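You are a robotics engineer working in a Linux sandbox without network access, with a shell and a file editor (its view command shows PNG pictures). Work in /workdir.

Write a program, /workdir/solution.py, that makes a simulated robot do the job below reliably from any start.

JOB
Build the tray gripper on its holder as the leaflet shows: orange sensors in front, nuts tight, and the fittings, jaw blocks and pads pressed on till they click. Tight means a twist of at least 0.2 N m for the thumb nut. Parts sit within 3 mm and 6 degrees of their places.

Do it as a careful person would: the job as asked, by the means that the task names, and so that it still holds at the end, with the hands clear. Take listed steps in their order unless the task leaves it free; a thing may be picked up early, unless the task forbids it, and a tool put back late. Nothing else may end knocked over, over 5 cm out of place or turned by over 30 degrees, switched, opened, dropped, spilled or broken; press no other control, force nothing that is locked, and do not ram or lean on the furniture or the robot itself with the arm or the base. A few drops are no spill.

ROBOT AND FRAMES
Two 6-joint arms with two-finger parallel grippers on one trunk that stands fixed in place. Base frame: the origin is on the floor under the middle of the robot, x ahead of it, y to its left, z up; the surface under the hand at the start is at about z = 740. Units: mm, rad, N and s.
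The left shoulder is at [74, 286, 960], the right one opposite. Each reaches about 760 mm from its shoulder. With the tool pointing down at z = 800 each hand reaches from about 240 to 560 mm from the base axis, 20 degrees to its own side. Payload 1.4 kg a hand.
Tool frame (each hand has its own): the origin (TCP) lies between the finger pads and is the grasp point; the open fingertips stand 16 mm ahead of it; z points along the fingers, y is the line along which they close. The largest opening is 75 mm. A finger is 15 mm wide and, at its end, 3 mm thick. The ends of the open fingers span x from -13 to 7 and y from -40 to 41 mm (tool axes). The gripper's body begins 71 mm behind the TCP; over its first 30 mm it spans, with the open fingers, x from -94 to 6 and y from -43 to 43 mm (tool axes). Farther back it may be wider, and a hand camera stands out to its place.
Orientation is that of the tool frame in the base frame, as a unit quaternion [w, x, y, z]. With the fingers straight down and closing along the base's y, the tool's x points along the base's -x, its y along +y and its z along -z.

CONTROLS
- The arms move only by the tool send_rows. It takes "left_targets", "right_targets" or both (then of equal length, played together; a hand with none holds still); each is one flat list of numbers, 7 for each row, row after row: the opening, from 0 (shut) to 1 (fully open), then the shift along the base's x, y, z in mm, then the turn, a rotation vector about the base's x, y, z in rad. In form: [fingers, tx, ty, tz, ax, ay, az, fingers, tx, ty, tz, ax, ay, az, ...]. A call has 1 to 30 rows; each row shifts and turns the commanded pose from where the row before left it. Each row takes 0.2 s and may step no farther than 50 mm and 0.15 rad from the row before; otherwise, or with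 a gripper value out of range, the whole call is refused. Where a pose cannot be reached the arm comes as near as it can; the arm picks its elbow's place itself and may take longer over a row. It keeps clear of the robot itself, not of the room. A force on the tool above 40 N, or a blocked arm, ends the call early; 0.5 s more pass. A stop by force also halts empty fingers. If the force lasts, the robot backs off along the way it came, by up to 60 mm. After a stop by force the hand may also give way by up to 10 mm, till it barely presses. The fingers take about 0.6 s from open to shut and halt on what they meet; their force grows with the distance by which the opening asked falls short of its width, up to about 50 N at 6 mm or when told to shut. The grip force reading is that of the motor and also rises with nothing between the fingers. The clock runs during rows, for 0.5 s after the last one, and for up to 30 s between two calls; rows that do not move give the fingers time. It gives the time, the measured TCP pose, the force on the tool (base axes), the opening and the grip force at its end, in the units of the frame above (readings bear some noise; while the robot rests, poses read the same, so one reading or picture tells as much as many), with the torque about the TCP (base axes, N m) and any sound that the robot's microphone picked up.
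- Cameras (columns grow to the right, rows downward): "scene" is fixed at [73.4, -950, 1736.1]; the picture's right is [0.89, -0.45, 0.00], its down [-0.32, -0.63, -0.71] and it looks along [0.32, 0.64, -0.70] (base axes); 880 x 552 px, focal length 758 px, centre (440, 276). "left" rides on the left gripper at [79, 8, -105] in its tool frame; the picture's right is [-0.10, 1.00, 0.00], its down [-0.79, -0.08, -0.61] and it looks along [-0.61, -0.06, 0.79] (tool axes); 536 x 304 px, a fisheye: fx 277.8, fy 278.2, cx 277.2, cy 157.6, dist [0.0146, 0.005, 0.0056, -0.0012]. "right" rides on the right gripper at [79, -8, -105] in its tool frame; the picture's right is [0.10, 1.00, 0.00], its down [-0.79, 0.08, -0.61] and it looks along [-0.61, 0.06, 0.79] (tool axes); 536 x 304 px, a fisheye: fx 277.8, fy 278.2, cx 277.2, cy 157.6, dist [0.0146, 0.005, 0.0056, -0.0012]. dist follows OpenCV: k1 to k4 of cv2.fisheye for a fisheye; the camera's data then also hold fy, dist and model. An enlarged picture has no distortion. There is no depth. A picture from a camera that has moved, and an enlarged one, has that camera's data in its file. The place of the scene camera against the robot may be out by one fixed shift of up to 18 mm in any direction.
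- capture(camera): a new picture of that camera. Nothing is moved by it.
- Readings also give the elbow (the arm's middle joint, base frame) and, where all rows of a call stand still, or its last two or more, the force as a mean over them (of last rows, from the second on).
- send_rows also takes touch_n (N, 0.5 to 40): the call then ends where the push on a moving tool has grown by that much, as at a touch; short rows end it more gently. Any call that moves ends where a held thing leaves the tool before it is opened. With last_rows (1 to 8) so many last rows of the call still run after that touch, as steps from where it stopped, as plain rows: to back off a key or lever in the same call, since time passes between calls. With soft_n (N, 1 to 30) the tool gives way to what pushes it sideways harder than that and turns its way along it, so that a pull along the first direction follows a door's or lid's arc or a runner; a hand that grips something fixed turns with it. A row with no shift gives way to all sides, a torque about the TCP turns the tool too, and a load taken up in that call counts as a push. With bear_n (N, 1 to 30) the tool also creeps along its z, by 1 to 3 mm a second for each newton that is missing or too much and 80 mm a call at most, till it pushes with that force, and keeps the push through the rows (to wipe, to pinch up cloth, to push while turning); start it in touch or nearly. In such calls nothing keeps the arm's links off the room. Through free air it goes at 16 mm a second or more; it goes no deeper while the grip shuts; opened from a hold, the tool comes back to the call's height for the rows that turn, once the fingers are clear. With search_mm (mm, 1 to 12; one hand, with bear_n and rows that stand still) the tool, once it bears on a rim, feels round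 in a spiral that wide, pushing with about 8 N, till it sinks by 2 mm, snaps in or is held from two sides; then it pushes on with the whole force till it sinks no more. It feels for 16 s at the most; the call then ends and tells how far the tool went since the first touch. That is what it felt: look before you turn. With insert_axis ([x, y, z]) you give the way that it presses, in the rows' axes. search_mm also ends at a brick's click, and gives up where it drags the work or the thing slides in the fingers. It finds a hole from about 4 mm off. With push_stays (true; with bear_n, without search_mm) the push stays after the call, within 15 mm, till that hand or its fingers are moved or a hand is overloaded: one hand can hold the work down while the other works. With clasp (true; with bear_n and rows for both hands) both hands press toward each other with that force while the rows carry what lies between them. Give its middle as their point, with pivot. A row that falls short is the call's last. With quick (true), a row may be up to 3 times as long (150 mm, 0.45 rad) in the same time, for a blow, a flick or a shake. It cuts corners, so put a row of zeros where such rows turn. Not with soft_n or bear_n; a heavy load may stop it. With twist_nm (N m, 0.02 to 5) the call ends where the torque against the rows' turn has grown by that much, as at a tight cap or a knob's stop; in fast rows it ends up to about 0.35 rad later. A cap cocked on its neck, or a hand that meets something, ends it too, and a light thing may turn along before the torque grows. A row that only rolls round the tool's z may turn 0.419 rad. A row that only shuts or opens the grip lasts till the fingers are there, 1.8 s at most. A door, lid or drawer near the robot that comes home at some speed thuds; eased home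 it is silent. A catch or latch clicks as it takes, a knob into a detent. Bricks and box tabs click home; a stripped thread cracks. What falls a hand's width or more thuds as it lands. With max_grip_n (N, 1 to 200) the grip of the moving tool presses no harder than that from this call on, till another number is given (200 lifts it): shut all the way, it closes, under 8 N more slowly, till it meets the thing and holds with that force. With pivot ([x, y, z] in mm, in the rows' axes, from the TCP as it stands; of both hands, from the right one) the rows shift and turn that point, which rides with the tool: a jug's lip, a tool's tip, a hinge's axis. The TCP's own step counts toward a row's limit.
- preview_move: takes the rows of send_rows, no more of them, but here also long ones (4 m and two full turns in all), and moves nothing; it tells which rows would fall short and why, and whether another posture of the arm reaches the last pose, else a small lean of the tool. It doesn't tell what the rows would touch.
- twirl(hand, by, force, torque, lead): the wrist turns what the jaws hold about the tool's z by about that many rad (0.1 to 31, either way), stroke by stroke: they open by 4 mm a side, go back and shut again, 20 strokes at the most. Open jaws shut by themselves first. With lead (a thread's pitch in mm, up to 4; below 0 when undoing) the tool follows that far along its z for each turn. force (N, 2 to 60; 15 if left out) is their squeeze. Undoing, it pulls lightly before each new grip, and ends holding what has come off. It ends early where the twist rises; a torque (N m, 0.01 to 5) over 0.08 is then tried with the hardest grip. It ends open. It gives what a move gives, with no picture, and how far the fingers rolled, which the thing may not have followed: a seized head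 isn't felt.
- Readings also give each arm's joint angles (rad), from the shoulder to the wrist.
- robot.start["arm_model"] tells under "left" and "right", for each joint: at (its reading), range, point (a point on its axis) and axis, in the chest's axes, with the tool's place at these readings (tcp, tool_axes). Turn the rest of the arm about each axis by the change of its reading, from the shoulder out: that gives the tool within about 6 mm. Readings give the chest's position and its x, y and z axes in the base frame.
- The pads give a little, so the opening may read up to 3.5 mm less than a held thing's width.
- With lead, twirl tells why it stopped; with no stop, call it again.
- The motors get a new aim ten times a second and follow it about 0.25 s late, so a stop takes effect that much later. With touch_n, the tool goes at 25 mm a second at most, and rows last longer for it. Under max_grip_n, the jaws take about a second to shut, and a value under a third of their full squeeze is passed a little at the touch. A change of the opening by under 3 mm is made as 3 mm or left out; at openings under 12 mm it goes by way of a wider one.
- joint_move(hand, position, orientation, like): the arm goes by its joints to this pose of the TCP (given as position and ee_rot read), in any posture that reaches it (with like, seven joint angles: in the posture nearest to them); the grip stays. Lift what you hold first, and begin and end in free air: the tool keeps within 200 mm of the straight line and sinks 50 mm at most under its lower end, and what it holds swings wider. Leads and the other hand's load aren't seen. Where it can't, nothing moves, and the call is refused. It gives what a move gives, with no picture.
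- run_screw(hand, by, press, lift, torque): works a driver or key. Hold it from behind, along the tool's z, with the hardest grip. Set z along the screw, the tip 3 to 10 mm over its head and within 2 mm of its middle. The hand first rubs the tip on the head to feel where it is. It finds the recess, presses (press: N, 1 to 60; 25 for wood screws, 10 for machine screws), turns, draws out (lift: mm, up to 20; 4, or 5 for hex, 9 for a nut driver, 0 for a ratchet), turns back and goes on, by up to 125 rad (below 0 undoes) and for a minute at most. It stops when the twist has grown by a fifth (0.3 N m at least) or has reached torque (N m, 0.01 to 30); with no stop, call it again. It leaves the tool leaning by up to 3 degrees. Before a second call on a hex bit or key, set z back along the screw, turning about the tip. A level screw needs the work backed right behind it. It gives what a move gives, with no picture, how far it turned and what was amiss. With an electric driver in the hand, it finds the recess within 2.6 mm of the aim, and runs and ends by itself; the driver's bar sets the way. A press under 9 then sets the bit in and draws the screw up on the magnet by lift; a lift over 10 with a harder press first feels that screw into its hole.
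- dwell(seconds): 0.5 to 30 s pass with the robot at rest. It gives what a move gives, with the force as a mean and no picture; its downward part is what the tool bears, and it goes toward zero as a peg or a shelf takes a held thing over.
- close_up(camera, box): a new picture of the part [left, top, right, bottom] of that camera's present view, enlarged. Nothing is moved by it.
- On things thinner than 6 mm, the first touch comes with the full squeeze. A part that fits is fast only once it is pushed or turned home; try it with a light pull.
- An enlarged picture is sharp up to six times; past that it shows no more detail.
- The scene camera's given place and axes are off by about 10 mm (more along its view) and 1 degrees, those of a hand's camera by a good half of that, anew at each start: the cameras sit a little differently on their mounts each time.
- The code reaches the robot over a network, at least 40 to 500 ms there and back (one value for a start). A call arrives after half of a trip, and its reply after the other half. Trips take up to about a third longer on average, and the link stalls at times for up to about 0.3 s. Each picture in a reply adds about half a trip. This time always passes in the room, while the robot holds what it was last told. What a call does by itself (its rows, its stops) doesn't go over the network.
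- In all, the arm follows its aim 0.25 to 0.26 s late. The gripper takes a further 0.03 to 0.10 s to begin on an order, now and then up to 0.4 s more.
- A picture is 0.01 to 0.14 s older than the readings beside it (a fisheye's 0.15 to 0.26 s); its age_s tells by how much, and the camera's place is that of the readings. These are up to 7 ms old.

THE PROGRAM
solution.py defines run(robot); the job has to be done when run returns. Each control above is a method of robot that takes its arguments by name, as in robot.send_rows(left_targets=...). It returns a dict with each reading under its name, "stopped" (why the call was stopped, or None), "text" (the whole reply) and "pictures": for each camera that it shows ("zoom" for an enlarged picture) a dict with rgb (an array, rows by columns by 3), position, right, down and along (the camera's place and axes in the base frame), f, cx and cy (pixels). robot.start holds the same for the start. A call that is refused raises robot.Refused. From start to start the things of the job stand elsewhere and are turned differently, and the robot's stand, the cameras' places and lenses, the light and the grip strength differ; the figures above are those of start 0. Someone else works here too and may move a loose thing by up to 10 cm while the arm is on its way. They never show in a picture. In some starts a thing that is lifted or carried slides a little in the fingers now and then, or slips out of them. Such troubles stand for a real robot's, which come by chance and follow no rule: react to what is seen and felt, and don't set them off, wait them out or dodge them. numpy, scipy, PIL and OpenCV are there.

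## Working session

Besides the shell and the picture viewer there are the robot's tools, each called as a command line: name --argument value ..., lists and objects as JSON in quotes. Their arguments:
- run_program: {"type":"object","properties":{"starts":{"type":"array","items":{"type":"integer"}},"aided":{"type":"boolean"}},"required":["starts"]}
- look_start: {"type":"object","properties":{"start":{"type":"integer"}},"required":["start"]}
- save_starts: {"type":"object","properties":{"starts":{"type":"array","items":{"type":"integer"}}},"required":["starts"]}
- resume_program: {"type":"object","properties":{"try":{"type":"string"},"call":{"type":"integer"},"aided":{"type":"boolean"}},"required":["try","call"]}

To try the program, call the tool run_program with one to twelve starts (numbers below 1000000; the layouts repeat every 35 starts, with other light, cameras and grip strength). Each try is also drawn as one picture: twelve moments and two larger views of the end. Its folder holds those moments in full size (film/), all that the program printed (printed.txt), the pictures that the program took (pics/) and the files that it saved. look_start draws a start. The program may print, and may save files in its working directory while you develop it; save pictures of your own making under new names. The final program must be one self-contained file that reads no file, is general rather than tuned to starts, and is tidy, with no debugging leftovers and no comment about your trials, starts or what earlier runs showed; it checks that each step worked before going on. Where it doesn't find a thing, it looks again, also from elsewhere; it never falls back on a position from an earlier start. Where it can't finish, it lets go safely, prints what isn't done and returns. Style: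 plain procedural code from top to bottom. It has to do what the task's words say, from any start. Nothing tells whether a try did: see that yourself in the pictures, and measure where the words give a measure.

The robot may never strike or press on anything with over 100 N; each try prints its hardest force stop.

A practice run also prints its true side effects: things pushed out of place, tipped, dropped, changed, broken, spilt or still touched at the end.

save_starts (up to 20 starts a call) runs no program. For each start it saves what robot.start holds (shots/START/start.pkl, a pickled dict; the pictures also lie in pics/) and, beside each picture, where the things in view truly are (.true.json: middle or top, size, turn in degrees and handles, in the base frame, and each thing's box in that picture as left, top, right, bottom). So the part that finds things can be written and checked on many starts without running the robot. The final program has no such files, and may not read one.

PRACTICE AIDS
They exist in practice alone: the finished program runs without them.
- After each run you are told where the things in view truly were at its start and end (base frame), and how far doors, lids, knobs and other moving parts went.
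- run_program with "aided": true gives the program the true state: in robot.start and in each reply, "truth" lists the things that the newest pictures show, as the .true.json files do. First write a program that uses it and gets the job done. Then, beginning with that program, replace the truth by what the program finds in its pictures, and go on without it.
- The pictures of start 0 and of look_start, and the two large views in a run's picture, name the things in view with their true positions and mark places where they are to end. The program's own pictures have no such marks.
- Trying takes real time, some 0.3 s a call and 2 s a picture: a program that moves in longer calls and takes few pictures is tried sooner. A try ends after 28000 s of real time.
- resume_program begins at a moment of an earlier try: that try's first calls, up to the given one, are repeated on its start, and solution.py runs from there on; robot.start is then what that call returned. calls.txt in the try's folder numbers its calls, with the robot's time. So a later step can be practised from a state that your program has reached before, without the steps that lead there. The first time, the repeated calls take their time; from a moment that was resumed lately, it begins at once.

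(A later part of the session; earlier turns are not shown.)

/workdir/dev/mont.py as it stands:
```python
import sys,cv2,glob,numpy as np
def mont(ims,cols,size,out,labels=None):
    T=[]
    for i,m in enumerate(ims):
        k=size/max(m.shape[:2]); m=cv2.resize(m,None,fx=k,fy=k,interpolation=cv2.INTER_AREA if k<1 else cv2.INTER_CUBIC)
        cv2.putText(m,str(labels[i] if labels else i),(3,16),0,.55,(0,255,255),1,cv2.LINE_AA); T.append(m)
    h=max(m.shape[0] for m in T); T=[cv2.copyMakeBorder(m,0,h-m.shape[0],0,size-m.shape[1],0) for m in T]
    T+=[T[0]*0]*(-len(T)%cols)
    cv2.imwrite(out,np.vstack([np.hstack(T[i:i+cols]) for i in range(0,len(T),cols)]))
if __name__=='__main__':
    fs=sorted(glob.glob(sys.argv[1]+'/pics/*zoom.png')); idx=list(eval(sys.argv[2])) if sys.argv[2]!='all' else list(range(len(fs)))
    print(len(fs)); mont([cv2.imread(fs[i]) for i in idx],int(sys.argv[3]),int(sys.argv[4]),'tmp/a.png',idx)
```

```bash
cd /workdir && cat src/50_vision.py
```

```text
# ---------------------------------------------------------------------------------- pictures

def project(pic, points):
    """The pixels of points in the camera's frame."""
    xy, z = points[..., :2], points[..., 2:]
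    if "dist" not in pic:
        return xy / np.maximum(z, 1) * pic["f"] + pic["centre"]
    r = length(xy)[..., None] + 1e-9
    angle = np.arctan2(r, z)
    return xy / r * angle * np.polyval([*pic["dist"][::-1], 1], angle * angle) * pic["f"] + pic["centre"]


def rays(pic, pixels):
    """The directions, in the camera's frame, in which pixels look."""
    xy = (pixels - pic["centre"]) / pic["f"]
    if "dist" not in pic:
        return unit(np.c_[xy, np.ones(len(xy))])
    r = angle = length(xy) + 1e-9
    for _ in range(4):
        angle = r / np.polyval([*pic["dist"][::-1], 1], angle * angle)
    return np.c_[xy * (np.sin(angle) / r)[:, None], np.cos(angle)]


def lens_of(data):
    lens = {"f": np.array([data["f"], data.get("fy", data["f"])]), "centre": np.array([data["cx"], data["cy"]]) - .5,
            "size": np.array(data["rgb"].shape[1::-1])}
    return {**lens, "dist": np.array(data["dist"])} if data.get("model") == "fisheye" else lens


def camera_frame(data):
    return square_frame(np.array([data["right"], data["down"], data["along"]]).T, data["position"])


def colour_maps(arm, rgb):
    """Which pixels have which colour, judged against the table's green."""
    logs = np.log(cv2.GaussianBlur(rgb, (0, 0), 1.) + 4)
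    a, b, level = logs[..., 0] - logs[..., 1], logs[..., 2] - logs[..., 1], logs.mean(2)
    table = (np.abs(a - arm["green"][0]) < .09) & (np.abs(b - arm["green"][1]) < .09) & (level > 3.4)
    if table.mean() > .08:
        arm["green"] = np.array([np.median(values[table]) for values in (a, b, level)])
    a, b, level = a - arm["green"][0] - .24, b - arm["green"][1] - .14, level - arm["green"][2]
    dull = (np.abs(a) < .3) & (np.abs(b) < .33)
    grey = dull & (a > -.14)
    dark = dull & (level < -.55) & ((a > -.14) | (level < -1.))
    return np.stack([(np.abs(a + .24) < .1) & (np.abs(b + .14) < .14) & ~dark, grey, dark, grey & (level > -.5),
                     (b > .2) & (a < -.1) | (b > .35), (b < -.45) & (a < .45), (b < -.4) & (a > .33),
                     (a > .5) & (b > -.45)], axis=-1).astype(np.float32)


def edge_maps(smooth):
    """How surely an edge runs through each pixel, for eight directions."""
    gx, gy = (cv2.Sobel(smooth, cv2.CV_32F, *order) / 8 for order in ((1, 0), (0, 1)))
    xx, xy, yy = ((p * q).sum(2) for p, q in ((gx, gx), (gx, gy), (gy, gy)))
    noise = float(np.sqrt(np.median((xx + yy)[::4, ::4])))
    across = [np.sqrt(np.abs(xx * c * c + xy * (2 * c * s) + yy * s * s))
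              for k in range(8) for c, s in [(float(np.cos(k * np.pi / 8)), float(np.sin(k * np.pi / 8)))]]
    sure = np.stack([np.maximum(across[k] - 1.5 * across[k - 4] - noise, 0) for k in range(8)], axis=-1)
    return sure / (sure + 2), noise


def read_picture(arm, data):
    """Prepares a picture of an arm's camera, and takes over the arm's reading from it."""
    arm["read"] = camera_frame(data) @ inverse(arm["camera"]["base"])
    rgb = np.asarray(data["rgb"], np.float32)
    smooth = cv2.GaussianBlur(16 * np.sqrt(rgb + 4), (0, 0), .8)
    edges, noise = edge_maps(smooth)
    pic = {**lens_of(data), "arm": arm, "smooth": smooth, "noise": noise, "hand": hand_shape(arm["gap"]),
           "edges": [edges], "colours": [colour_maps(arm, rgb)]}
    for _ in range(5):
        pic["edges"].append(cv2.GaussianBlur(cv2.dilate(pic["edges"][-1], np.ones((3, 3)))[::2, ::2], (3, 3), .7))
        pic["colours"].append(cv2.pyrDown(pic["colours"][-1]))
    return pic


def inside(pic, pixels, border=3):
    return ((pixels > border) & (pixels < pic["size"] - 1 - border)).all(-1)


def look_up(maps, level, pixels, channels):
    values = maps[level]
    column, row = (np.clip(pixels[..., i] / 2 ** level + .5, 0, values.shape[1 - i] - 1).astype(int) for i in (0, 1))
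    return values[row, column, channels]


def hidden(eye, points, blockers, shrink=.3):
    """Which points cannot be seen from the eye."""
    hit = np.zeros(len(points), bool)
    for body, T in blockers:
        start, way = apply(inverse(T), eye), (points - eye) @ T[:3, :3]
        t = np.clip(way @ (body["middle"] - start) / (way * way).sum(1), 0, 1)
        near = np.flatnonzero(~hit & (length(start + t[:, None] * way - body["middle"]) < body["radius"] - shrink))
        for planes in body["planes"] if len(near) else ():
            rate = way[near] @ planes[:, :3].T + 1e-9
            t = -(planes[:, :3] @ start + planes[:, 3] + shrink) / rate
            enter, leave = np.where(rate < 0, t, 0).max(1), np.where(rate > 0, t, 1).min(1)
            hit[near] |= np.maximum(enter, 0) < np.minimum(leave, 1)
    return hit


def outline(body, eye):
    """The edge points of a shape that face the eye, with their directions."""
    edges = body["edges"]
    sight = unit(eye - edges[:, :3])
    rows = [edges[np.maximum((sight * edges[:, 6:9]).sum(1), (sight * edges[:, 9:]).sum(1)) > .1, :6]]
    for foot, top, radius in ((r[:3], r[3:6], r[6]) for r in body["rods"]):
        axis, count = unit(top - foot), int(np.clip(length(top - foot) / 1.5, 3, 14))
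        away = eye - foot - axis * ((eye - foot) @ axis)
        cosine = radius / length(away)
        for side in (-1, 1) if length(away) > .2 * length(eye - foot) and cosine < 1 else ():
            out = cosine * unit(away) + side * np.sqrt(1 - cosine ** 2) * np.cross(axis, unit(away))
            points = foot + radius * out + np.outer((np.arange(count) + .5) / count, top - foot)
            rows.append(np.c_[points, np.tile(axis, (count, 1))])
    rows = np.vstack(rows)
    return rows[:, :3], rows[:, 3:]


def coloured(body, up):
    """The patches of a shape that have a known colour when that direction is up."""
    patches = body["patches"].copy()
    patches[(patches[:, 6] == METAL) & (patches[:, 3:6] @ up > .9), 6] = GREY
    return patches[patches[:, 6] < METAL]


def in_view(pic, body, C, blockers):
    """The edge points (with directions) and the patches of a shape, at C from the camera, that the picture shows."""
    camera = pose(pic["arm"]["camera"])
    T, eye = camera @ C, inverse(C)[:3, 3]
    points, directions = outline(body, eye)
    patches = coloured(body, T[2, :3])
    patches = patches[(unit(eye - patches[:, :3]) * patches[:, 3:6]).sum(1) > .2]
    every = np.vstack([points, patches[:, :3]])
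    seen = inside(pic, project(pic, apply(C, every))) & (apply(C, every)[:, 2] > 10)
    seen[seen] = ~hidden(camera[:3, 3], apply(T, every[seen]), blockers + [(body, T)])
    if body is not pic["hand"]:
        seen[seen] = ~hidden(camera[:3, 3], apply(T, every[seen]), [(pic["hand"], pose(pic["arm"]))], -.7)
    return points[seen[:len(points)]], directions[seen[:len(points)]], patches[seen[len(points):]]


def image_edges(pic, C, points, directions):
    """The pixels of edge points, their normals, and how the pixels move with a twist of the thing."""
    pixels = project(pic, apply(C, points))
    slopes = np.stack([project(pic, apply(C, points + .01 * e)) - pixels for e in (X, Y, Z)], axis=-1) / .01
    along = unit((slopes @ directions[:, :, None])[..., 0])
    moves = np.concatenate([slopes, np.cross(points[:, None], slopes)], axis=-1)
    return pixels, along[:, ::-1] * [-1, 1], moves


def search(pic, C, covariance, points, directions, patches):
    """The twist at which edges and colours agree best, found by a swarm that narrows step by step."""
    random = world["random"]
    keep = random.permutation(len(points))[:110]
    points, directions, patches = points[keep], directions[keep], patches[random.permutation(len(patches))[:50]]
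    _, normals, moves = image_edges(pic, C, points, directions)
    stiffness, prior = np.einsum("nij,nik->jk", moves, moves) / len(points), np.linalg.inv(covariance)
    scale = np.sqrt(np.trace(stiffness @ covariance))
    turns = np.round(np.arctan2(normals[:, 1], normals[:, 0]) * 8 / np.pi).astype(int) % 8
    every, colours = np.vstack([points, patches[:, :3]]), patches[:, 6].astype(int)
    swarm = 1.4 * random.standard_normal((900, 6)) @ np.linalg.cholesky(covariance).T
    swarm[:300] *= random.random((300, 1))
    while True:
        scale *= .55
        level = int(np.clip(np.log2(scale / 1.3), 0, 5))
        pixels = project(pic, apply(C @ twist(swarm), every))
        score = look_up(pic["edges"], level, pixels[:, :len(points)], turns).mean(1) - .002 * (swarm @ prior * swarm).sum(1)
        if len(patches):
            score += .6 * look_up(pic["colours"], max(level - 1, 0), pixels[:, len(points):], colours).sum(1) / (len(patches) + 2)
        best = swarm[np.argsort(-score)[:25]]
        if scale < 1.2:
            return best[0]
        jitter = np.linalg.cholesky(np.linalg.inv(2 * prior + stiffness / (.4 * scale) ** 2))
        swarm = np.vstack([best, best[(25 * random.random(275) ** 2).astype(int)] + random.standard_normal((275, 6)) @ jitter.T])


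def edge_peaks(pic, pixels, normals, reach):
    """Where, along each normal, the picture has edges, and how strong they are."""
    steps = np.arange(-reach - 1, reach + 1.01, .5)
    profile = 0
    for aside in (-1.5, 0, 1.5):
        at = (pixels[:, None] + steps[:, None] * normals[:, None] + aside * normals[:, None, ::-1] * [1, -1]).astype(np.float32)
        profile = profile + cv2.remap(pic["smooth"], at[..., 0], at[..., 1], cv2.INTER_CUBIC, borderMode=cv2.BORDER_REPLICATE) / 3
    slope = length(profile[:, 2:] - profile[:, :-2])
    before, here, after = slope[:, :-2], slope[:, 1:-1], slope[:, 2:]
    peak = (here >= before) & (here > after) & (here > .8 + 1.5 * pic["noise"])
    return steps[2:-2] + .25 * (before - after) / np.minimum(before - 2 * here + after, -1e-6), np.where(peak, np.minimum(here, 20), 0)


def match(pic, body, start, covariance, blockers):
    """Fits a shape to a picture, from the frame start in the camera's. None if too little of it is in view."""
    view = in_view(pic, body, start, blockers)
    if len(view[0]) < 12:
        return None
    covariance = covariance + spread(body["middle"], .1, .1)
    C = start @ twist(search(pic, start, covariance, *view))
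    points, directions, patches = in_view(pic, body, C, blockers)
    if len(points) < 12:
        return None
    distance = length(apply(C, points.mean(0)))
    blur = max(.55, .12 * pic["f"][0] / distance)
    prior, rows = np.linalg.inv(4 * covariance), np.arange(len(points))
    for width in (3 * blur, 2 * blur, 1.3 * blur, blur):
        pixels, normals, moves = image_edges(pic, C, points, directions)
        offsets, strengths = edge_peaks(pic, pixels, normals, np.ceil(2.5 * width))
        J, step, so_far = np.einsum("ni,nij->nj", normals, moves), np.zeros(6), untwist(inverse(start) @ C)
        for _ in range(3):
            chosen = (strengths / (1 + ((offsets - (J @ step)[:, None]) / width) ** 2)).argmax(1)
            found, offset = strengths[rows, chosen] > 0, offsets[rows, chosen]
            weights = found / (1 + ((offset - J @ step) / width) ** 2) ** 2 / (2 * blur) ** 2
            weight = J.T @ (J * weights[:, None])
            step = np.linalg.solve(weight + prior, J.T @ (weights * offset) - prior @ so_far)
        C = C @ twist(step)
    hits = found & (np.abs(offset - J @ step) < 1.5 * blur)
    agree = look_up(pic["colours"], 0, project(pic, apply(C, patches[:, :3])), patches[:, 6].astype(int))

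    # The shape itself is not exact, which limits what one picture can tell.
    size, slack = np.sqrt(points.var(0).sum()), .06 + .25 * distance / pic["f"][0]
    sight = unit(inverse(C)[:3, 3] - points.mean(0))
    floor = spread(points.mean(0), slack, 1.5 * slack / size / DEG)
    floor[:3, :3] += np.outer(sight, sight) * (distance * slack / size) ** 2
    damping = np.linalg.inv(np.eye(6) + weight @ floor)
    weight, pull = damping @ weight, damping @ (J.T @ (weights * (offset - J @ step)))
    off = pull + weight @ untwist(inverse(start) @ C)
    surprise = off @ np.linalg.pinv(weight + weight @ covariance @ weight, 1e-9, True) @ off
    return {"C": C, "weight": (weight + weight.T) / 2, "pull": pull, "surprise": surprise, "count": len(points),
            "edges": hits.mean(), "colours": (agree.sum() + 1) / (len(agree) + 1), "scale": distance / pic["f"][0]}


def convincing(fit, edges=.5):
    return fit is not None and fit["edges"] > edges and fit["colours"] > .6 and fit["count"] * (fit["edges"] - .3) > 5


def merit(fit, T=np.eye(4)):
    """How well a fit of a thing at T explains the picture; upright is the more likely."""
    return fit["count"] * (fit["edges"] - .5) + 15 * fit["colours"] + 3 * T[2, 2] if fit else -np.inf


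def try_fit(pic, thing, extra=0., body=None):
    C, H = relation(thing, pic["arm"]["camera"])
    return match(pic, body or SHAPES[thing["kind"]], C, H @ world["P"] @ H.T + extra, bodies(but=[thing]))


def accept(pic, thing, fit):
    correct_relation(thing, pic["arm"]["camera"], fit["C"], fit["weight"], fit["pull"])
    thing["seen"] = world["pictures"]


def observe(pic, thing, moved_by=None):
    """Takes in what a picture shows of a thing; with moved_by (a covariance) also where it has moved that much."""
    fit, extra = try_fit(pic, thing), 0.
    if moved_by is not None and not (convincing(fit, .85) and fit["surprise"] < 14):
        other = try_fit(pic, thing, moved_by)
        if convincing(other) and merit(other) > merit(fit) + (-2 if fit and fit["surprise"] > 14 else 3):
            fit, extra = other, moved_by
    if not convincing(fit) or fit["surprise"] > 30:
        return False
    loosen(thing, extra)
    accept(pic, thing, fit)
    return True


def observe_fingers(pic):
    """The fingers in the picture tell how the camera sits on the hand."""
    arm = pic["arm"]
    C, H = relation(arm, arm["camera"])
    load = [(SHAPES[arm["holds"]["kind"]], pose(arm["holds"]))] if arm["holds"] else []
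    fit = match(pic, pic["hand"], C, H @ world["P"] @ H.T, load)
    if not convincing(fit, .6):
        return False
    accept(pic, arm, fit)
    return True


def take_bearings(pic, but=()):
    """Takes in the things that stand firm in a picture, the largest first."""
    view, count = inverse(pose(pic["arm"]["camera"])), 0
    for thing in sorted(things(), key=lambda t: (t["kind"] not in FIXTURES, -SHAPES[t["kind"]]["radius"])):
        body = SHAPES[thing["kind"]]
        if thing["kind"] == "leaflet" or any(thing is b for b in but) or thing["on"] and thing["on"]["kind"] == "hand":
            continue
        corners = apply(view @ pose(thing), body["edges"][::4, :3])
        large = body["radius"] * pic["f"][0] / length(corners.mean(0)) > 30
        if count < 5 and large and (inside(pic, project(pic, corners)) & (corners[:, 2] > 10)).mean() > .25:
            count += observe(pic, thing)
    return count


# ---------------------------------------------------------------------------------- finding things

def table_points(pic, pixels, height=0.):
    """Where the rays of pixels meet a level at that height over the table."""
    camera = pose(pic["arm"]["camera"])
    way = rays(pic, pixels) @ camera[:3, :3].T
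    return camera[:3, 3] + way * ((TABLE + height - camera[2, 3]) / np.minimum(way[:, 2], -.05))[:, None]


def open_pixels(pic):
    """A mask of the pixels in which no known thing shows (1), and which also lie on the table nearby (2)."""
    width, height = pic["size"]
    grid = np.stack(np.meshgrid(np.arange(1.5, width, 4.), np.arange(1.5, height, 4.)), axis=-1)
    points, eye = table_points(pic, grid.reshape(-1, 2)), pose(pic["arm"]["camera"])[:3, 3]
    hands = [(hand_shape(world[h]["gap"]), pose(world[h])) for h in HANDS]
    free = ~(hidden(eye, points, bodies(), -3.) | hidden(eye, points, hands, -2.))
    free = (free * (1 + (length(points - eye) < 600))).reshape(grid.shape[:2]).astype(np.uint8)
    free = cv2.erode(cv2.resize(free, (width, height), interpolation=cv2.INTER_NEAREST), np.ones((3, 3)))
    green, top = cv2.erode((pic["colours"][0][..., GREEN] > 0).astype(np.uint8), np.ones((5, 5))), np.ones_like(free)
    if green.any():
        cv2.fillConvexPoly(top, cv2.convexHull(cv2.findNonZero(green)), 2)
    return np.minimum(free, top)


def blobs(pic, mask):
    """The connected spots of a mask, largest first: their pixels and their area on the table."""
    count, labels, stats, centres = cv2.connectedComponentsWithStats(mask.astype(np.uint8))
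    scales = length(table_points(pic, centres, 15) - pose(pic["arm"]["camera"])[:3, 3]) / pic["f"][0]
    areas = stats[:, 4] * scales ** 2
    return [(np.argwhere(labels == i)[:, ::-1].astype(float), areas[i])
            for i in np.argsort(-areas) if i and stats[i, 4] >= 6 and areas[i] > 8]


def guess(pic, kind, rest, pixels, area, free):
    """Lays a thing on a spot in many ways, and gives the frame whose colours agree best, with their share."""
    body, random = FILLED.get(kind, SHAPES[kind]), world["random"]
    base = resting(kind, rest)
    patches = coloured(body, base[2, :3])
    points, normals, colours = apply(base, patches[:, :3]), patches[:, 3:6] @ base[:3, :3].T, patches[:, 6].astype(int)
    colours[(colours == GREY) & (kind != "holder")] = KINDS[kind]["colour"] if kind in ("head", "plate") else GREY
    seeds = points[(colours == KINDS[kind]["colour"]) & (normals[:, 2] > -.1)]
    count = int(np.clip(2 * area, 600, 2500))
    seeds = seeds[random.integers(len(seeds), size=count)]
    yaws = about(Z, random.uniform(-1, 1, count) * (.3 if kind == "leaflet" else np.pi))
    targets = table_points(pic, pixels[random.integers(len(pixels), size=count)], seeds[:, 2] - TABLE)
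    places = shift(targets) @ yaws @ shift(-seeds)
    keep = random.permutation(np.flatnonzero(normals[:, 2] > -.1))[:70]
    view = inverse(pose(pic["arm"]["camera"])) @ places
    spots = apply(view, points[keep])
    facing = (unit(spots) * (normals[keep] @ np.swapaxes(view[:, :3, :3], 1, 2))).sum(-1) < -.2
    at = project(pic, spots)
    known = (look_up([free[..., None]], 0, at, 0) > 0) & inside(pic, at)
    agree = np.where(known, look_up(pic["colours"], 0, at, colours[keep]), .5)
    share = (agree * facing).sum(1) / (facing.sum(1) + .2)
    return places[share.argmax()] @ base, share.max()


def stands_alone(pic, body, T, free):
    """The share of green round a thing's outline, as far as nothing known is there."""
    corners = project(pic, apply(inverse(pose(pic["arm"]["camera"])) @ T, body["corners"]))
    mask = np.zeros_like(free)
    cv2.fillConvexPoly(mask, cv2.convexHull(corners.round().astype(np.int32)), 1)
    around = (cv2.dilate(mask, np.ones((13, 13))) - cv2.dilate(mask, np.ones((5, 5)))) * (free > 0)
    return (pic["colours"][0][..., GREEN] * around).sum() / (around.sum() + 1e-9)


def try_place(pic, thing, T, reach):
    """Fits a thing that may rest on the table within reach of T."""
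    body = FILLED.get(thing["kind"], SHAPES[thing["kind"]])
    put(thing, None, T, np.eye(6))
    put(thing, None, T, play(thing, (60, 60, .3), (.3, .3, 12)))
    C, H = relation(thing, pic["arm"]["camera"])
    sight = unit(inverse(C)[:3, 3] - body["middle"])
    across = np.c_[np.eye(3) - np.outer(sight, sight), np.zeros((3, 3))] @ adjoint(shift(-body["middle"])) / reach
    covariance = np.linalg.inv(np.linalg.inv(H @ world["P"] @ H.T + 1e-9 * np.eye(6)) + across.T @ across)
    fit = match(pic, body, C, covariance, bodies(but=[thing]))
    thing["known"] = False
    if fit:
        level = np.c_[T[:2, :3], np.zeros((2, 3))]
        fit["pinned"] = np.linalg.eigvalsh(level @ fit["weight"] @ level.T)[0] > .1
        fit["T"] = T
    return fit


def settle(pic, thing, fit):
    """Makes a fit from try_place the thing's place."""
    put(thing, None, fit["T"], np.eye(6))
    loose = thing["kind"] not in FIXTURES
    put(thing, None, fit["T"], play(thing, (60, 60, .3 if loose else .1), (.3, .3, 30) if loose else (.05, .05, 30)))
    accept(pic, thing, fit)
    attach(thing, None)
    for kind, T in KIT.get(thing["kind"], ()):
        part = next(t for t in world["things"] if t["kind"] == kind and not t["known"])
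        sigma = {"plate": ((.4, .4, .1), (1.5, .3, .3)), "pin": ((.3, .3, .5), (1.2, .7, 0))}.get(kind, ((.25, .25, .1), (.7, .7, 0)))
        put(part, thing, T, spread(KINDS[kind]["travel"] / 2 * Z, *sigma))


def turn_over(pic, thing):
    """Changes a part's frame by a half turn if the picture is the better explained by that. Tells whether it did."""
    body, C = SHAPES[thing["kind"]], relation(thing, pic["arm"]["camera"])[0]
    flips = [np.eye(4)] + [shift(body["middle"]) @ about(axis, np.pi) @ shift(-body["middle"]) for axis in FLIPS.get(thing["kind"], ())]
    if len(flips) == 1:
        return False
    merits = [merit(match(pic, body, C @ F, spread(body["middle"], .4, .3), bodies(but=[thing])), pose(thing) @ F) for F in flips]
    best = np.argmax(merits - 4. * (np.arange(len(flips)) > 0))
    attach(thing, thing["on"], flips[best])
    return best > 0


def identify(pic, thing, pixels, area, free):
    """The best way in which a spot can be that thing, or None."""
    kind, fits = thing["kind"], []
    body = FILLED.get(kind, SHAPES[kind])
    for rest in KINDS[kind]["rests"]:
        T, share = guess(pic, kind, rest, pixels, area, free)
        centre = apply(T, body["middle"] * (kind not in FIXTURES))
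        for yaw in {"stand": (0, 90), "holder": (0, 180), "rack": (0, 180)}.get(kind, (0,)) if share > .65 else ():
            fits.append(try_place(pic, thing, shift(centre) @ about(Z, yaw * DEG) @ shift(-centre) @ T, 2 + .06 * body["radius"]))
    camera = pose(pic["arm"]["camera"])
    fits = [fit for fit in fits if convincing(fit, .85 if kind == "leaflet" else .55) and fit["colours"] > .7 and fit["pinned"]
            and (kind in FIXTURES or stands_alone(pic, body, camera @ fit["C"], free) > .6)]
    return max(fits, key=lambda fit: merit(fit, fit["T"]), default=None)


SPOT_AREAS = {"holder": (200, 3e3), "rack": (20, 2e3), "block": (30, 600), "leaflet": (4e3, 1e6), "stand": (3e3, 4e4),
              "head": (1200, 3e4), "adapter": (2500, 3e4), "jaw": (700, 2e4), "nut": (200, 3e3), "pad": (400, 1.5e4),
              "buffer": (100, 1e3), "sensor": (60, 800), "fitting": (25, 400), "pin": (70, 600), "plate": (1500, 2e4),
              "dowel": (8, 400)}


def recognise(pic, kinds):
    """Looks in a picture for the things of these kinds whose place is not known. Gives the open pixels that are left."""
    free = open_pixels(pic)
    for kind in kinds:
        colour = pic["colours"][0][..., KINDS[kind]["colour"]] > 0
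        tried = np.zeros(free.shape, bool)
        while thing := next((t for t in world["things"] if t["kind"] == kind and not t["known"]), None):
            low, high = SPOT_AREAS[kind]
            spot = next(((p, a) for p, a in blobs(pic, colour & ~tried & (free > 1)) if low < a < high), None)
            if spot is None:
                break
            fit = identify(pic, thing, *spot, free)
            if fit:
                settle(pic, thing, fit)
                turn_over(pic, thing)
                free = open_pixels(pic)
            else:
                tried[tuple(spot[0].astype(int).T[::-1])] = True
    return free
```

```bash
cd /workdir && cat dev/off.py dev/dim.py dev/ov.py dev/lg.sh; tail -30 runs/010_start0/calls.txt; W=220 dev/lg.sh 010_start0 | tail -50; nproc
```

```text
# offline: load the state saved at a picture.  from off import *; pic,rgb=load('007_start0',14)
import sys,glob,pickle,os,time
sys.path.insert(0,'/workdir/dev')
import sol
from sol import *
from mont import mont
np.set_printoptions(precision=2,suppress=True,linewidth=200)
def desc(T): return f"{T[:3,3].round(1)} yaw{np.arctan2(T[1,0],T[0,0])/DEG:.1f} tilt{np.arccos(np.clip(T[2,2],-1,1))/DEG:.1f}"
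def load(run,n):
    run=glob.glob('/workdir/runs/'+run+'*')[0]
    w,h,data,png=pickle.load(open(run+'/st/%03d.pkl'%n,'rb'));world.clear();world.update(w,grips={});data['rgb']=cv2.imdecode(png,1)
    return read_picture(world[h],data),data['rgb']
def overlay(pic,rgb,k=1,extra=(),only=None,gain=1.25):
    im=cv2.resize(cv2.convertScaleAbs(np.asarray(rgb)[...,::-1].copy(),alpha=gain),None,fx=k,fy=k,interpolation=cv2.INTER_CUBIC)
    L=[(pic['hand'] if t['kind']=='hand' else SHAPES[t['kind']],relation(t,pic['arm']['camera'])[0],bodies(but=[t]),(0,0,255) if t.get('seen')==world['pictures'] else (0,255,255)) for t in (things()+[pic['arm']] if only is None else only)]
    for body,C,bl,col in L+[(b,C,[],(255,0,255)) for b,C in extra]:
        p,d,_=in_view(pic,body,C,bl)
        for a in project(pic,apply(C,p)): cv2.circle(im,tuple(int(v) for v in ((a+.5)*k-.5)*16),14,col,-1,cv2.LINE_AA,4)
    return im
def fd(f): return None if not f else f"n{f['count']} e{f['edges']:.2f} c{f['colours']:.2f} s{f['surprise']:.1f} "+(f"pin{f['pinned']} m{f['merit']:.2f}" if 'merit' in f else '')
def show(ims,cols,size,labels=None): mont(ims,cols,size,'/workdir/tmp/a.png',labels)
# bundle-adjust shape dimensions on saved pictures: fit_dims(make,p0,[(run,n,kind,idx)...])
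from off import *
from scipy.optimize import least_squares
def fit_dims(make,p0,views,sig=2.,wide=((2,2,1),1),draw=True):
    V=[];p=np.array(p0,float)
    for run,n,kind,i in views:
        pic,rgb=load(run,n);take_bearings(pic);t=things(kind)[i];C=relation(t,pic['arm']['camera'])[0]
        f=match(pic,make(p),C,play(t,*wide),bodies(but=[t]))
        if f: V.append(dict(pic=pic,rgb=rgb,C=f['C'],w=dict(world),bl=bodies(but=[t]),cov=play(t,*wide),C0=C))
    for width in (6,4,3,2,1.5,1):
        rows=[];
        for vi,v in enumerate(V):
            world.clear();world.update(v['w']);pic=v['pic'];b=make(p);eye=inverse(v['C'])[:3,3]
            allp,alld=outline(b,eye);pts,d,_=in_view(pic,b,v['C'],v['bl'])
            idx=[np.argmin(length(allp-q)+length(alld-e)) for q,e in zip(pts,d)]
            px,nrm,mv=image_edges(pic,v['C'],pts,d);off,st=edge_peaks(pic,px,nrm,np.ceil(2.5*width))
            ch=(st/(1+(off/width)**2)).argmax(1);r=np.arange(len(pts));o=off[r,ch];w=(st[r,ch]>0)/(1+(o/width)**2)
            J=np.zeros((len(pts),len(p)+6*len(V)));J[:,len(p)+6*vi:len(p)+6*vi+6]=np.einsum('ni,nij->nj',nrm,mv)
            for k in range(len(p)):
                q=p.copy();q[k]+=1e-3;a2=outline(make(q),eye)[0]
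                if len(a2)==len(allp): J[:,k]=((project(pic,apply(v['C'],a2[idx]))-px)*nrm).sum(1)/1e-3
            rows.append((J*w[:,None],o*w));v['res']=np.median(np.abs(o))
        J=np.vstack([a for a,_ in rows]);o=np.concatenate([a for _,a in rows]);A=J.T@J;g=J.T@o
        A[:len(p),:len(p)]+=np.eye(len(p))/sig**2;g[:len(p)]-=(p-p0)/sig**2
        for vi,v in enumerate(V):
            s=slice(len(p)+6*vi,len(p)+6*vi+6);Pi=np.linalg.inv(v['cov']+1e-8*np.eye(6));A[s,s]+=Pi;g[s]-=Pi@untwist(inverse(v['C0'])@v['C'])
        x=np.linalg.solve(A,g);p=p+x[:len(p)]
        for vi,v in enumerate(V): v['C']=v['C']@twist(x[len(p)+6*vi:len(p)+6*vi+6])
    print('dims',p,'+-',np.sqrt(np.diag(np.linalg.inv(A))[:len(p)]),'res',[round(v['res'],2) for v in V])
    ims=[]
    for v in V: world.clear();world.update(v['w']);ims.append(overlay(v['pic'],v['rgb'],1,[(make(p),v['C'])],[]))
    if draw: show(ims,4,480)
    return p
# python3 dev/ov.py RUN "idx" cols size [raw]
import sys,cv2,glob,os
sys.path.insert(0,'/workdir/dev')
from mont import mont
run=glob.glob('/workdir/runs/'+sys.argv[1]+'*')[0]
fs={int(os.path.basename(f)[:3]):f for f in glob.glob(run+'/ov/*.jpg')}
idx=sorted(fs) if sys.argv[2]=='all' else [i for i in eval(sys.argv[2]) if i in fs]
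mont([cv2.imread(fs[i]) for i in idx],int(sys.argv[3]),int(sys.argv[4]),'/workdir/tmp/a.png',idx)
#!/bin/bash
# dev/lg.sh RUN [from-call to-call]  : compact log
f=$(ls -d /workdir/runs/$1*|head -1)/log.txt
awk -v a=${2:-0} -v b=${3:-99999} '{c=substr($2,2)+0; if(c>=a&&c<=b)print}' $f | grep -v -E "TRUTH|EST |travel True|> travel|> plan|> settle" | sed 's/ \+/ /g; s/\[ /[/g' | cut -c1-${W:-240}
120 192.0 s send_rows
121 192.2 s close_up
122 193.8 s send_rows
123 194.9 s send_rows
124 197.4 s send_rows
125 216.1 s send_rows
126 217.4 s send_rows
127 218.6 s send_rows
128 220.3 s send_rows
129 220.5 s close_up
130 226.3 s send_rows
131 230.6 s send_rows
132 230.9 s close_up
133 233.1 s send_rows
134 233.3 s close_up
135 234.7 s send_rows
136 235.9 s send_rows
137 237.0 s send_rows
138 238.3 s send_rows
139 241.3 s send_rows
140 241.5 s close_up
141 243.0 s send_rows
142 244.1 s send_rows
143 244.3 s close_up
144 245.8 s send_rows
145 246.9 s send_rows
146 248.4 s send_rows
147 248.7 s close_up
148 266.3 s send_rows
149 266.6 s close_up
 237.5 c72 < fit_part True 
 237.5 c72 SNAP call 71
 237.5 c72 > fit_part nut
 237.6 c72 < plan leg [324. -50. 748.] cost2.4 right w25.1 finalTrue [435.9 -95.8 822. ] yaw29.3 tilt0.0
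 237.6 c72 < plan leg [373. -161. 747.] cost2.9 right w25.1 finalTrue [435.9 -95.8 822. ] yaw119.3 tilt0.0
 237.6 c72 > take nut leg
 241.4 c73 send_ l n22 o62 [-221.6 508.4 127.6] -> t226.3 [210.2, 473.1, 979.4] F [0.7, 1.2, 0.5] T [-0.02, 0.03, -0.02] gap 62.0 0.0 
 243.7 c74 send_ r n18 o35 [101.2 422.9 -174.1] -> t230.6 [317.0, -55.4, 803.7] F [0.0, 0.3, -0.1] T [-0.02, 0.03, -0.02] gap 34.4 0.1 
 245.4 c75 PIC 17 r zoom f980
 245.5 c75 fit nut n62 e0.71 c0.84 s9.1 [0.9 3.1 0.6] 0.9deg
 245.5 c75 fit nut wide n62 e0.76 c0.84 s1.0 [1.3 3.6 -0.2] 1.9deg
 247.0 c76 send_ r n6 o35 [2.5 8.7 -39. ] -> t233.1 [318.5, -47.7, 765.1] F [0.1, -0.9, 0.3] T [0.02, 0.01, -0.03] gap 34.4 0.0 
 248.3 c77 PIC 18 r zoom f999
 248.4 c77 fit nut n62 e0.81 c0.85 s18.0 [-0.9 1.5 0.1] 0.4deg
 248.4 c77 fit nut wide n62 e0.82 c0.85 s0.4 [-0.6 2.1 -0.4] 0.8deg
 249.3 c78 send_ r n2 o35 [0.4 2.5 -3. ] -> t234.7 [318.9, -45.8, 762.1] F [0.7, 1.1, -0.4] T [0.0, -0.01, 0.02] gap 34.4 0.0 
 249.9 c79 send_ r n2 o35 [-0.6 0.7 0. ] -> t235.9 [318.5, -44.5, 761.9] F [0.6, 0.5, -0.4] T [0.01, 0.03, -0.01] gap 34.4 0.1 
 250.7 c80 send_ r n1 o0 [0. 0. 0.] -> t237.0 [318.9, -43.7, 762.2] F [-0.7, -1.3, 0.0] T [0.0, -0.02, 0.0] gap 23.2 50.3 
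 252.0 c81 send_ r n3 o0 [-0.1 -0.1 29.9] -> t238.3 [318.9, -44.1, 790.5] F [-0.4, 1.0, -1.1] T [0.0, -0.01, -0.01] gap 23.2 49.9 
 252.0 c81 < take True 
 255.3 c82 send_ r n11 o0 [112.5 -45.3 79.2] -> t241.3 [431.5, -88.9, 871.0] F [-1.0, -0.1, -1.0] T [-0.02, -0.01, 0.0] gap 23.2 50.6 
 256.8 c83 PIC 19 r zoom f986
 256.9 c83 fit holder n26 e0.88 c0.50 s3.2 [-0.9 1.3 0.1] 0.2deg
 256.9 c83 fit head n108 e0.73 c0.95 s4.7 [-1. 1.6 -0.1] 0.4deg
 256.9 c83 fit nut n38 e0.79 c0.84 s3.6 [0.7 0.6 -0.3] 1.0deg
 257.0 c83 fit nut wide n38 e0.89 c0.84 s2.7 [2.2 1.6 -2. ] 0.3deg
 258.4 c84 send_ r n2 o0 [-1.8 -2.8 -9. ] -> t243.0 [429.2, -91.8, 863.3] F [-0.4, -1.0, -1.2] T [0.0, 0.03, 0.02] gap 23.2 50.1 
 260.5 c85 send_ r n2 o0 [0.4 0.3 -1.4] -> t244.1 [429.6, -91.0, 861.4] F [-1.3, -0.7, -0.7] T [0.01, 0.0, 0.01] gap 23.2 50.5 
 262.0 c86 PIC 20 r zoom f994
 262.1 c86 fit head n109 e0.74 c0.94 s0.4 [0.1 -0.2 0.2] 0.0deg
 262.1 c86 fit nut n38 e0.92 c0.84 s1.0 [0.5 0.5 -0.7] 0.2deg
 263.6 c87 send_ r n2 o0 [0.1 -0.6 -0.2] -> t245.8 [430.5, -91.8, 861.1] F [-0.5, -0.2, -0.6] T [-0.02, -0.01, 0.01] gap 23.2 50.3 
 264.7 c88 send_ r n2 o0 [-0.6 0.1 0.1] -> t246.9 [428.9, -91.6, 860.2] F [0.8, 0.3, -0.7] T [0.0, 0.0, 0.0] gap 23.2 49.8 
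 264.7 c88 > push_in right nut 5
 266.1 c89 send_ r n9 o0 [-0. 0. -24.4] {'touch_n': 5} -> t248.4 [429.0, -92.4, 857.0] F [-1.0, -0.7, -0.6] T [0.03, -0.01, -0.01] gap 23.2 49.8 row 4: TOUCH 
 266.1 c89 < push_in 11.21 [-0.7 -0.7 11.2] yaw30.0 tilt0.1
 267.7 c90 PIC 21 r zoom f1000
 267.7 c90 fit head n97 e0.73 c1.00 s2.1 [0.3 -0.5 -0.3] 0.3deg
 267.7 c90 fit nut n38 e0.92 c0.84 s0.7 [0.5 0.4 -0.6] 0.2deg
 267.8 c90 REL [-0.8 0.4 10.8] yaw30.1 tilt0.4 tool [432.1 -97.5 856.7] yaw-150.6 tilt171.0
 267.8 c90 SNAPNUT 89
 288.7 c91 send_ r n2 o0 [0. 0. 0.] {'bear_n': 9, 'search_mm': 4, 'insert_axis': [-0.0, 0.0, -1.0]} -> t266.3 [428.5, -92.5, 855.6] F [-1.1, 0.3, 7.7] T [0.04, 0.0, -0.01] gap 23.2 50.8 {'the right tool went since the fi
 288.7 c91 TEXT the right tool went since the first touch: [0.1, -0.3, -0.1]
 288.7 c91 REL [-0.8 -0. 9.9] yaw29.7 tilt1.0 tool [431.8 -98.1 855.7] yaw-151.0 tilt170.3
 290.8 c92 PIC 22 r zoom f1000
 290.9 c92 fit head n95 e0.69 c1.00 s11.3 [-0.6 -0.3 -0.9] 0.3deg
 290.9 c92 fit nut n38 e0.92 c0.84 s0.4 [0.3 0.2 -0.4] 0.2deg
 290.9 c92 REL [-0.1 0.6 9.9] yaw29.7 tilt1.3 tool [432.4 -97.5 855.9] yaw-150.9 tilt170.0
 290.9 c92 < fit_part True 
 291.0 c92 missing []
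2
```

View /workdir/tmp/leaf.png

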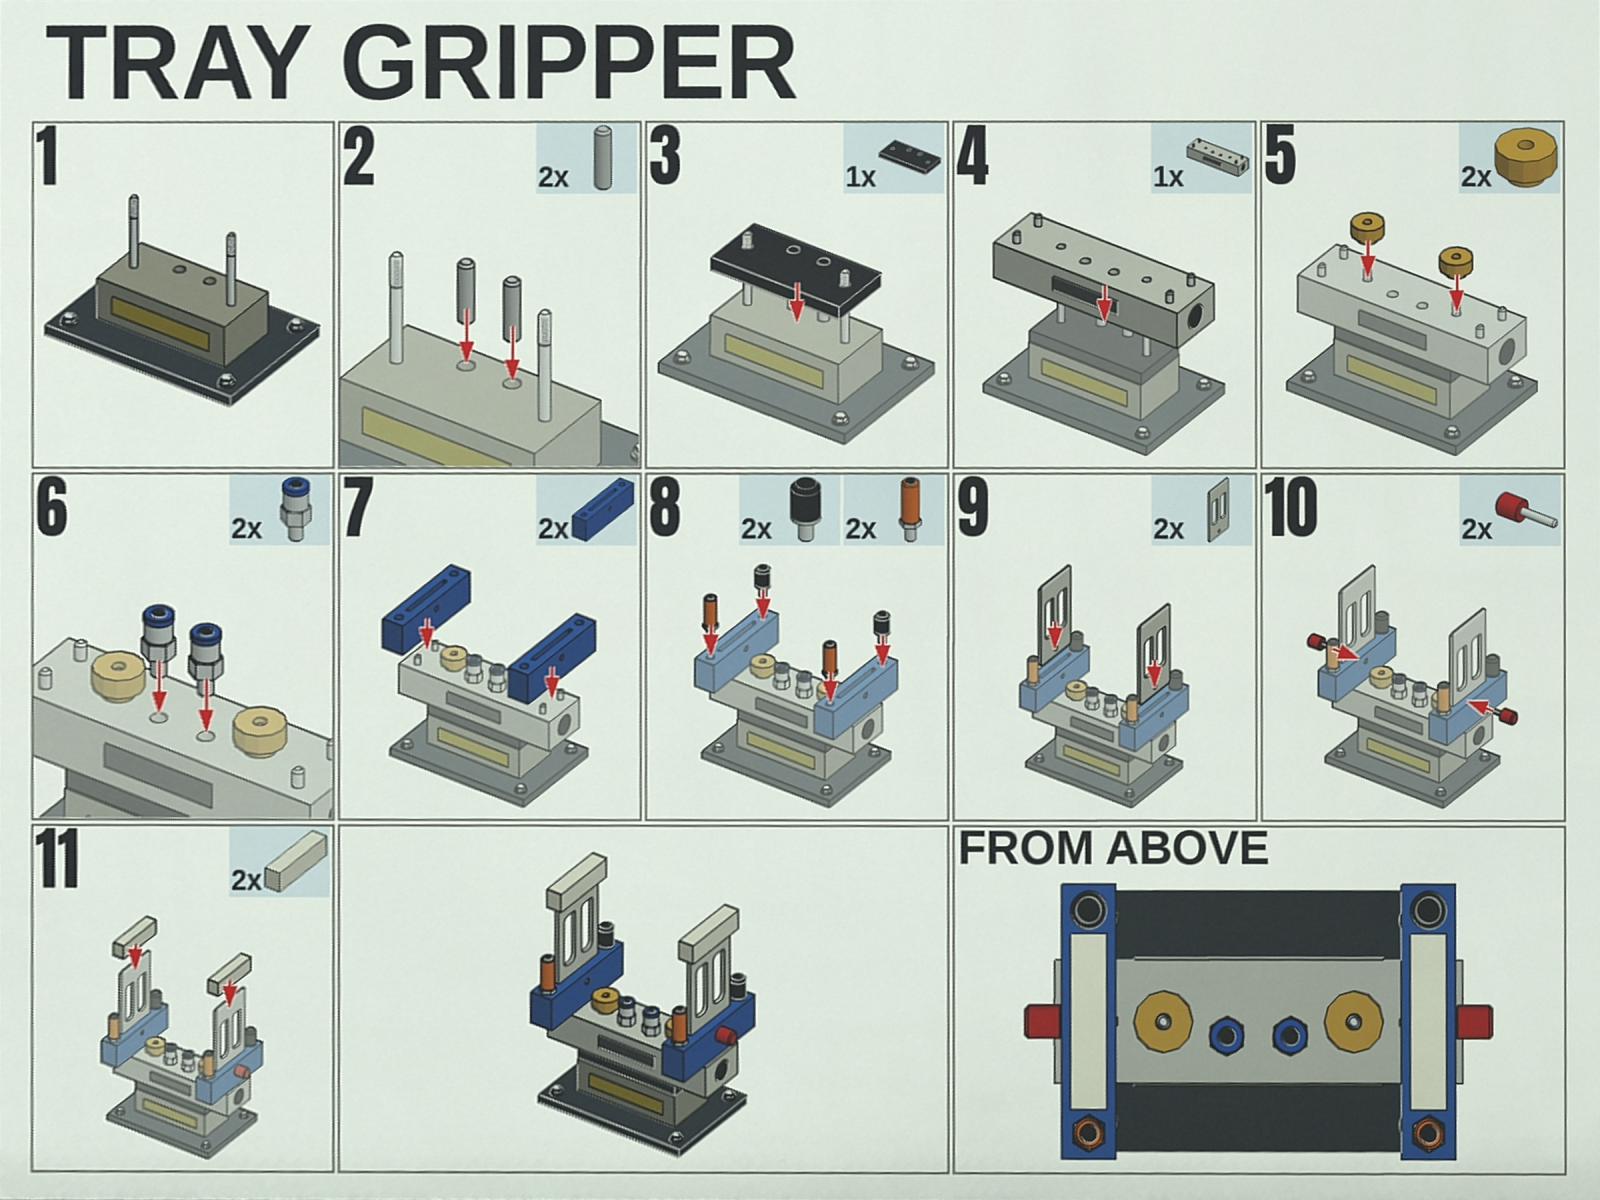

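```bash
cd /workdir && python3 dev/ov.py 010 "[17,18,19,20,21,22]" 3 536; ls runs/010_start0 runs/010_start0/film; cat runs/010_start0/printed.txt | tail -20
```

```text
runs/010_start0:
calls.txt
film
film.png
log.txt
ov
pics
printed.txt
solution.py
st

runs/010_start0/film:
00_0s.png
01_16s.png
02_33s.png
03_49s.png
04_70s.png
05_90s.png
06_103s.png
07_122s.png
08_145s.png
09_173s.png
10_231s.png
11_267s.png
missing []
real 291 s, clock 266, calls 92, pics 22
```

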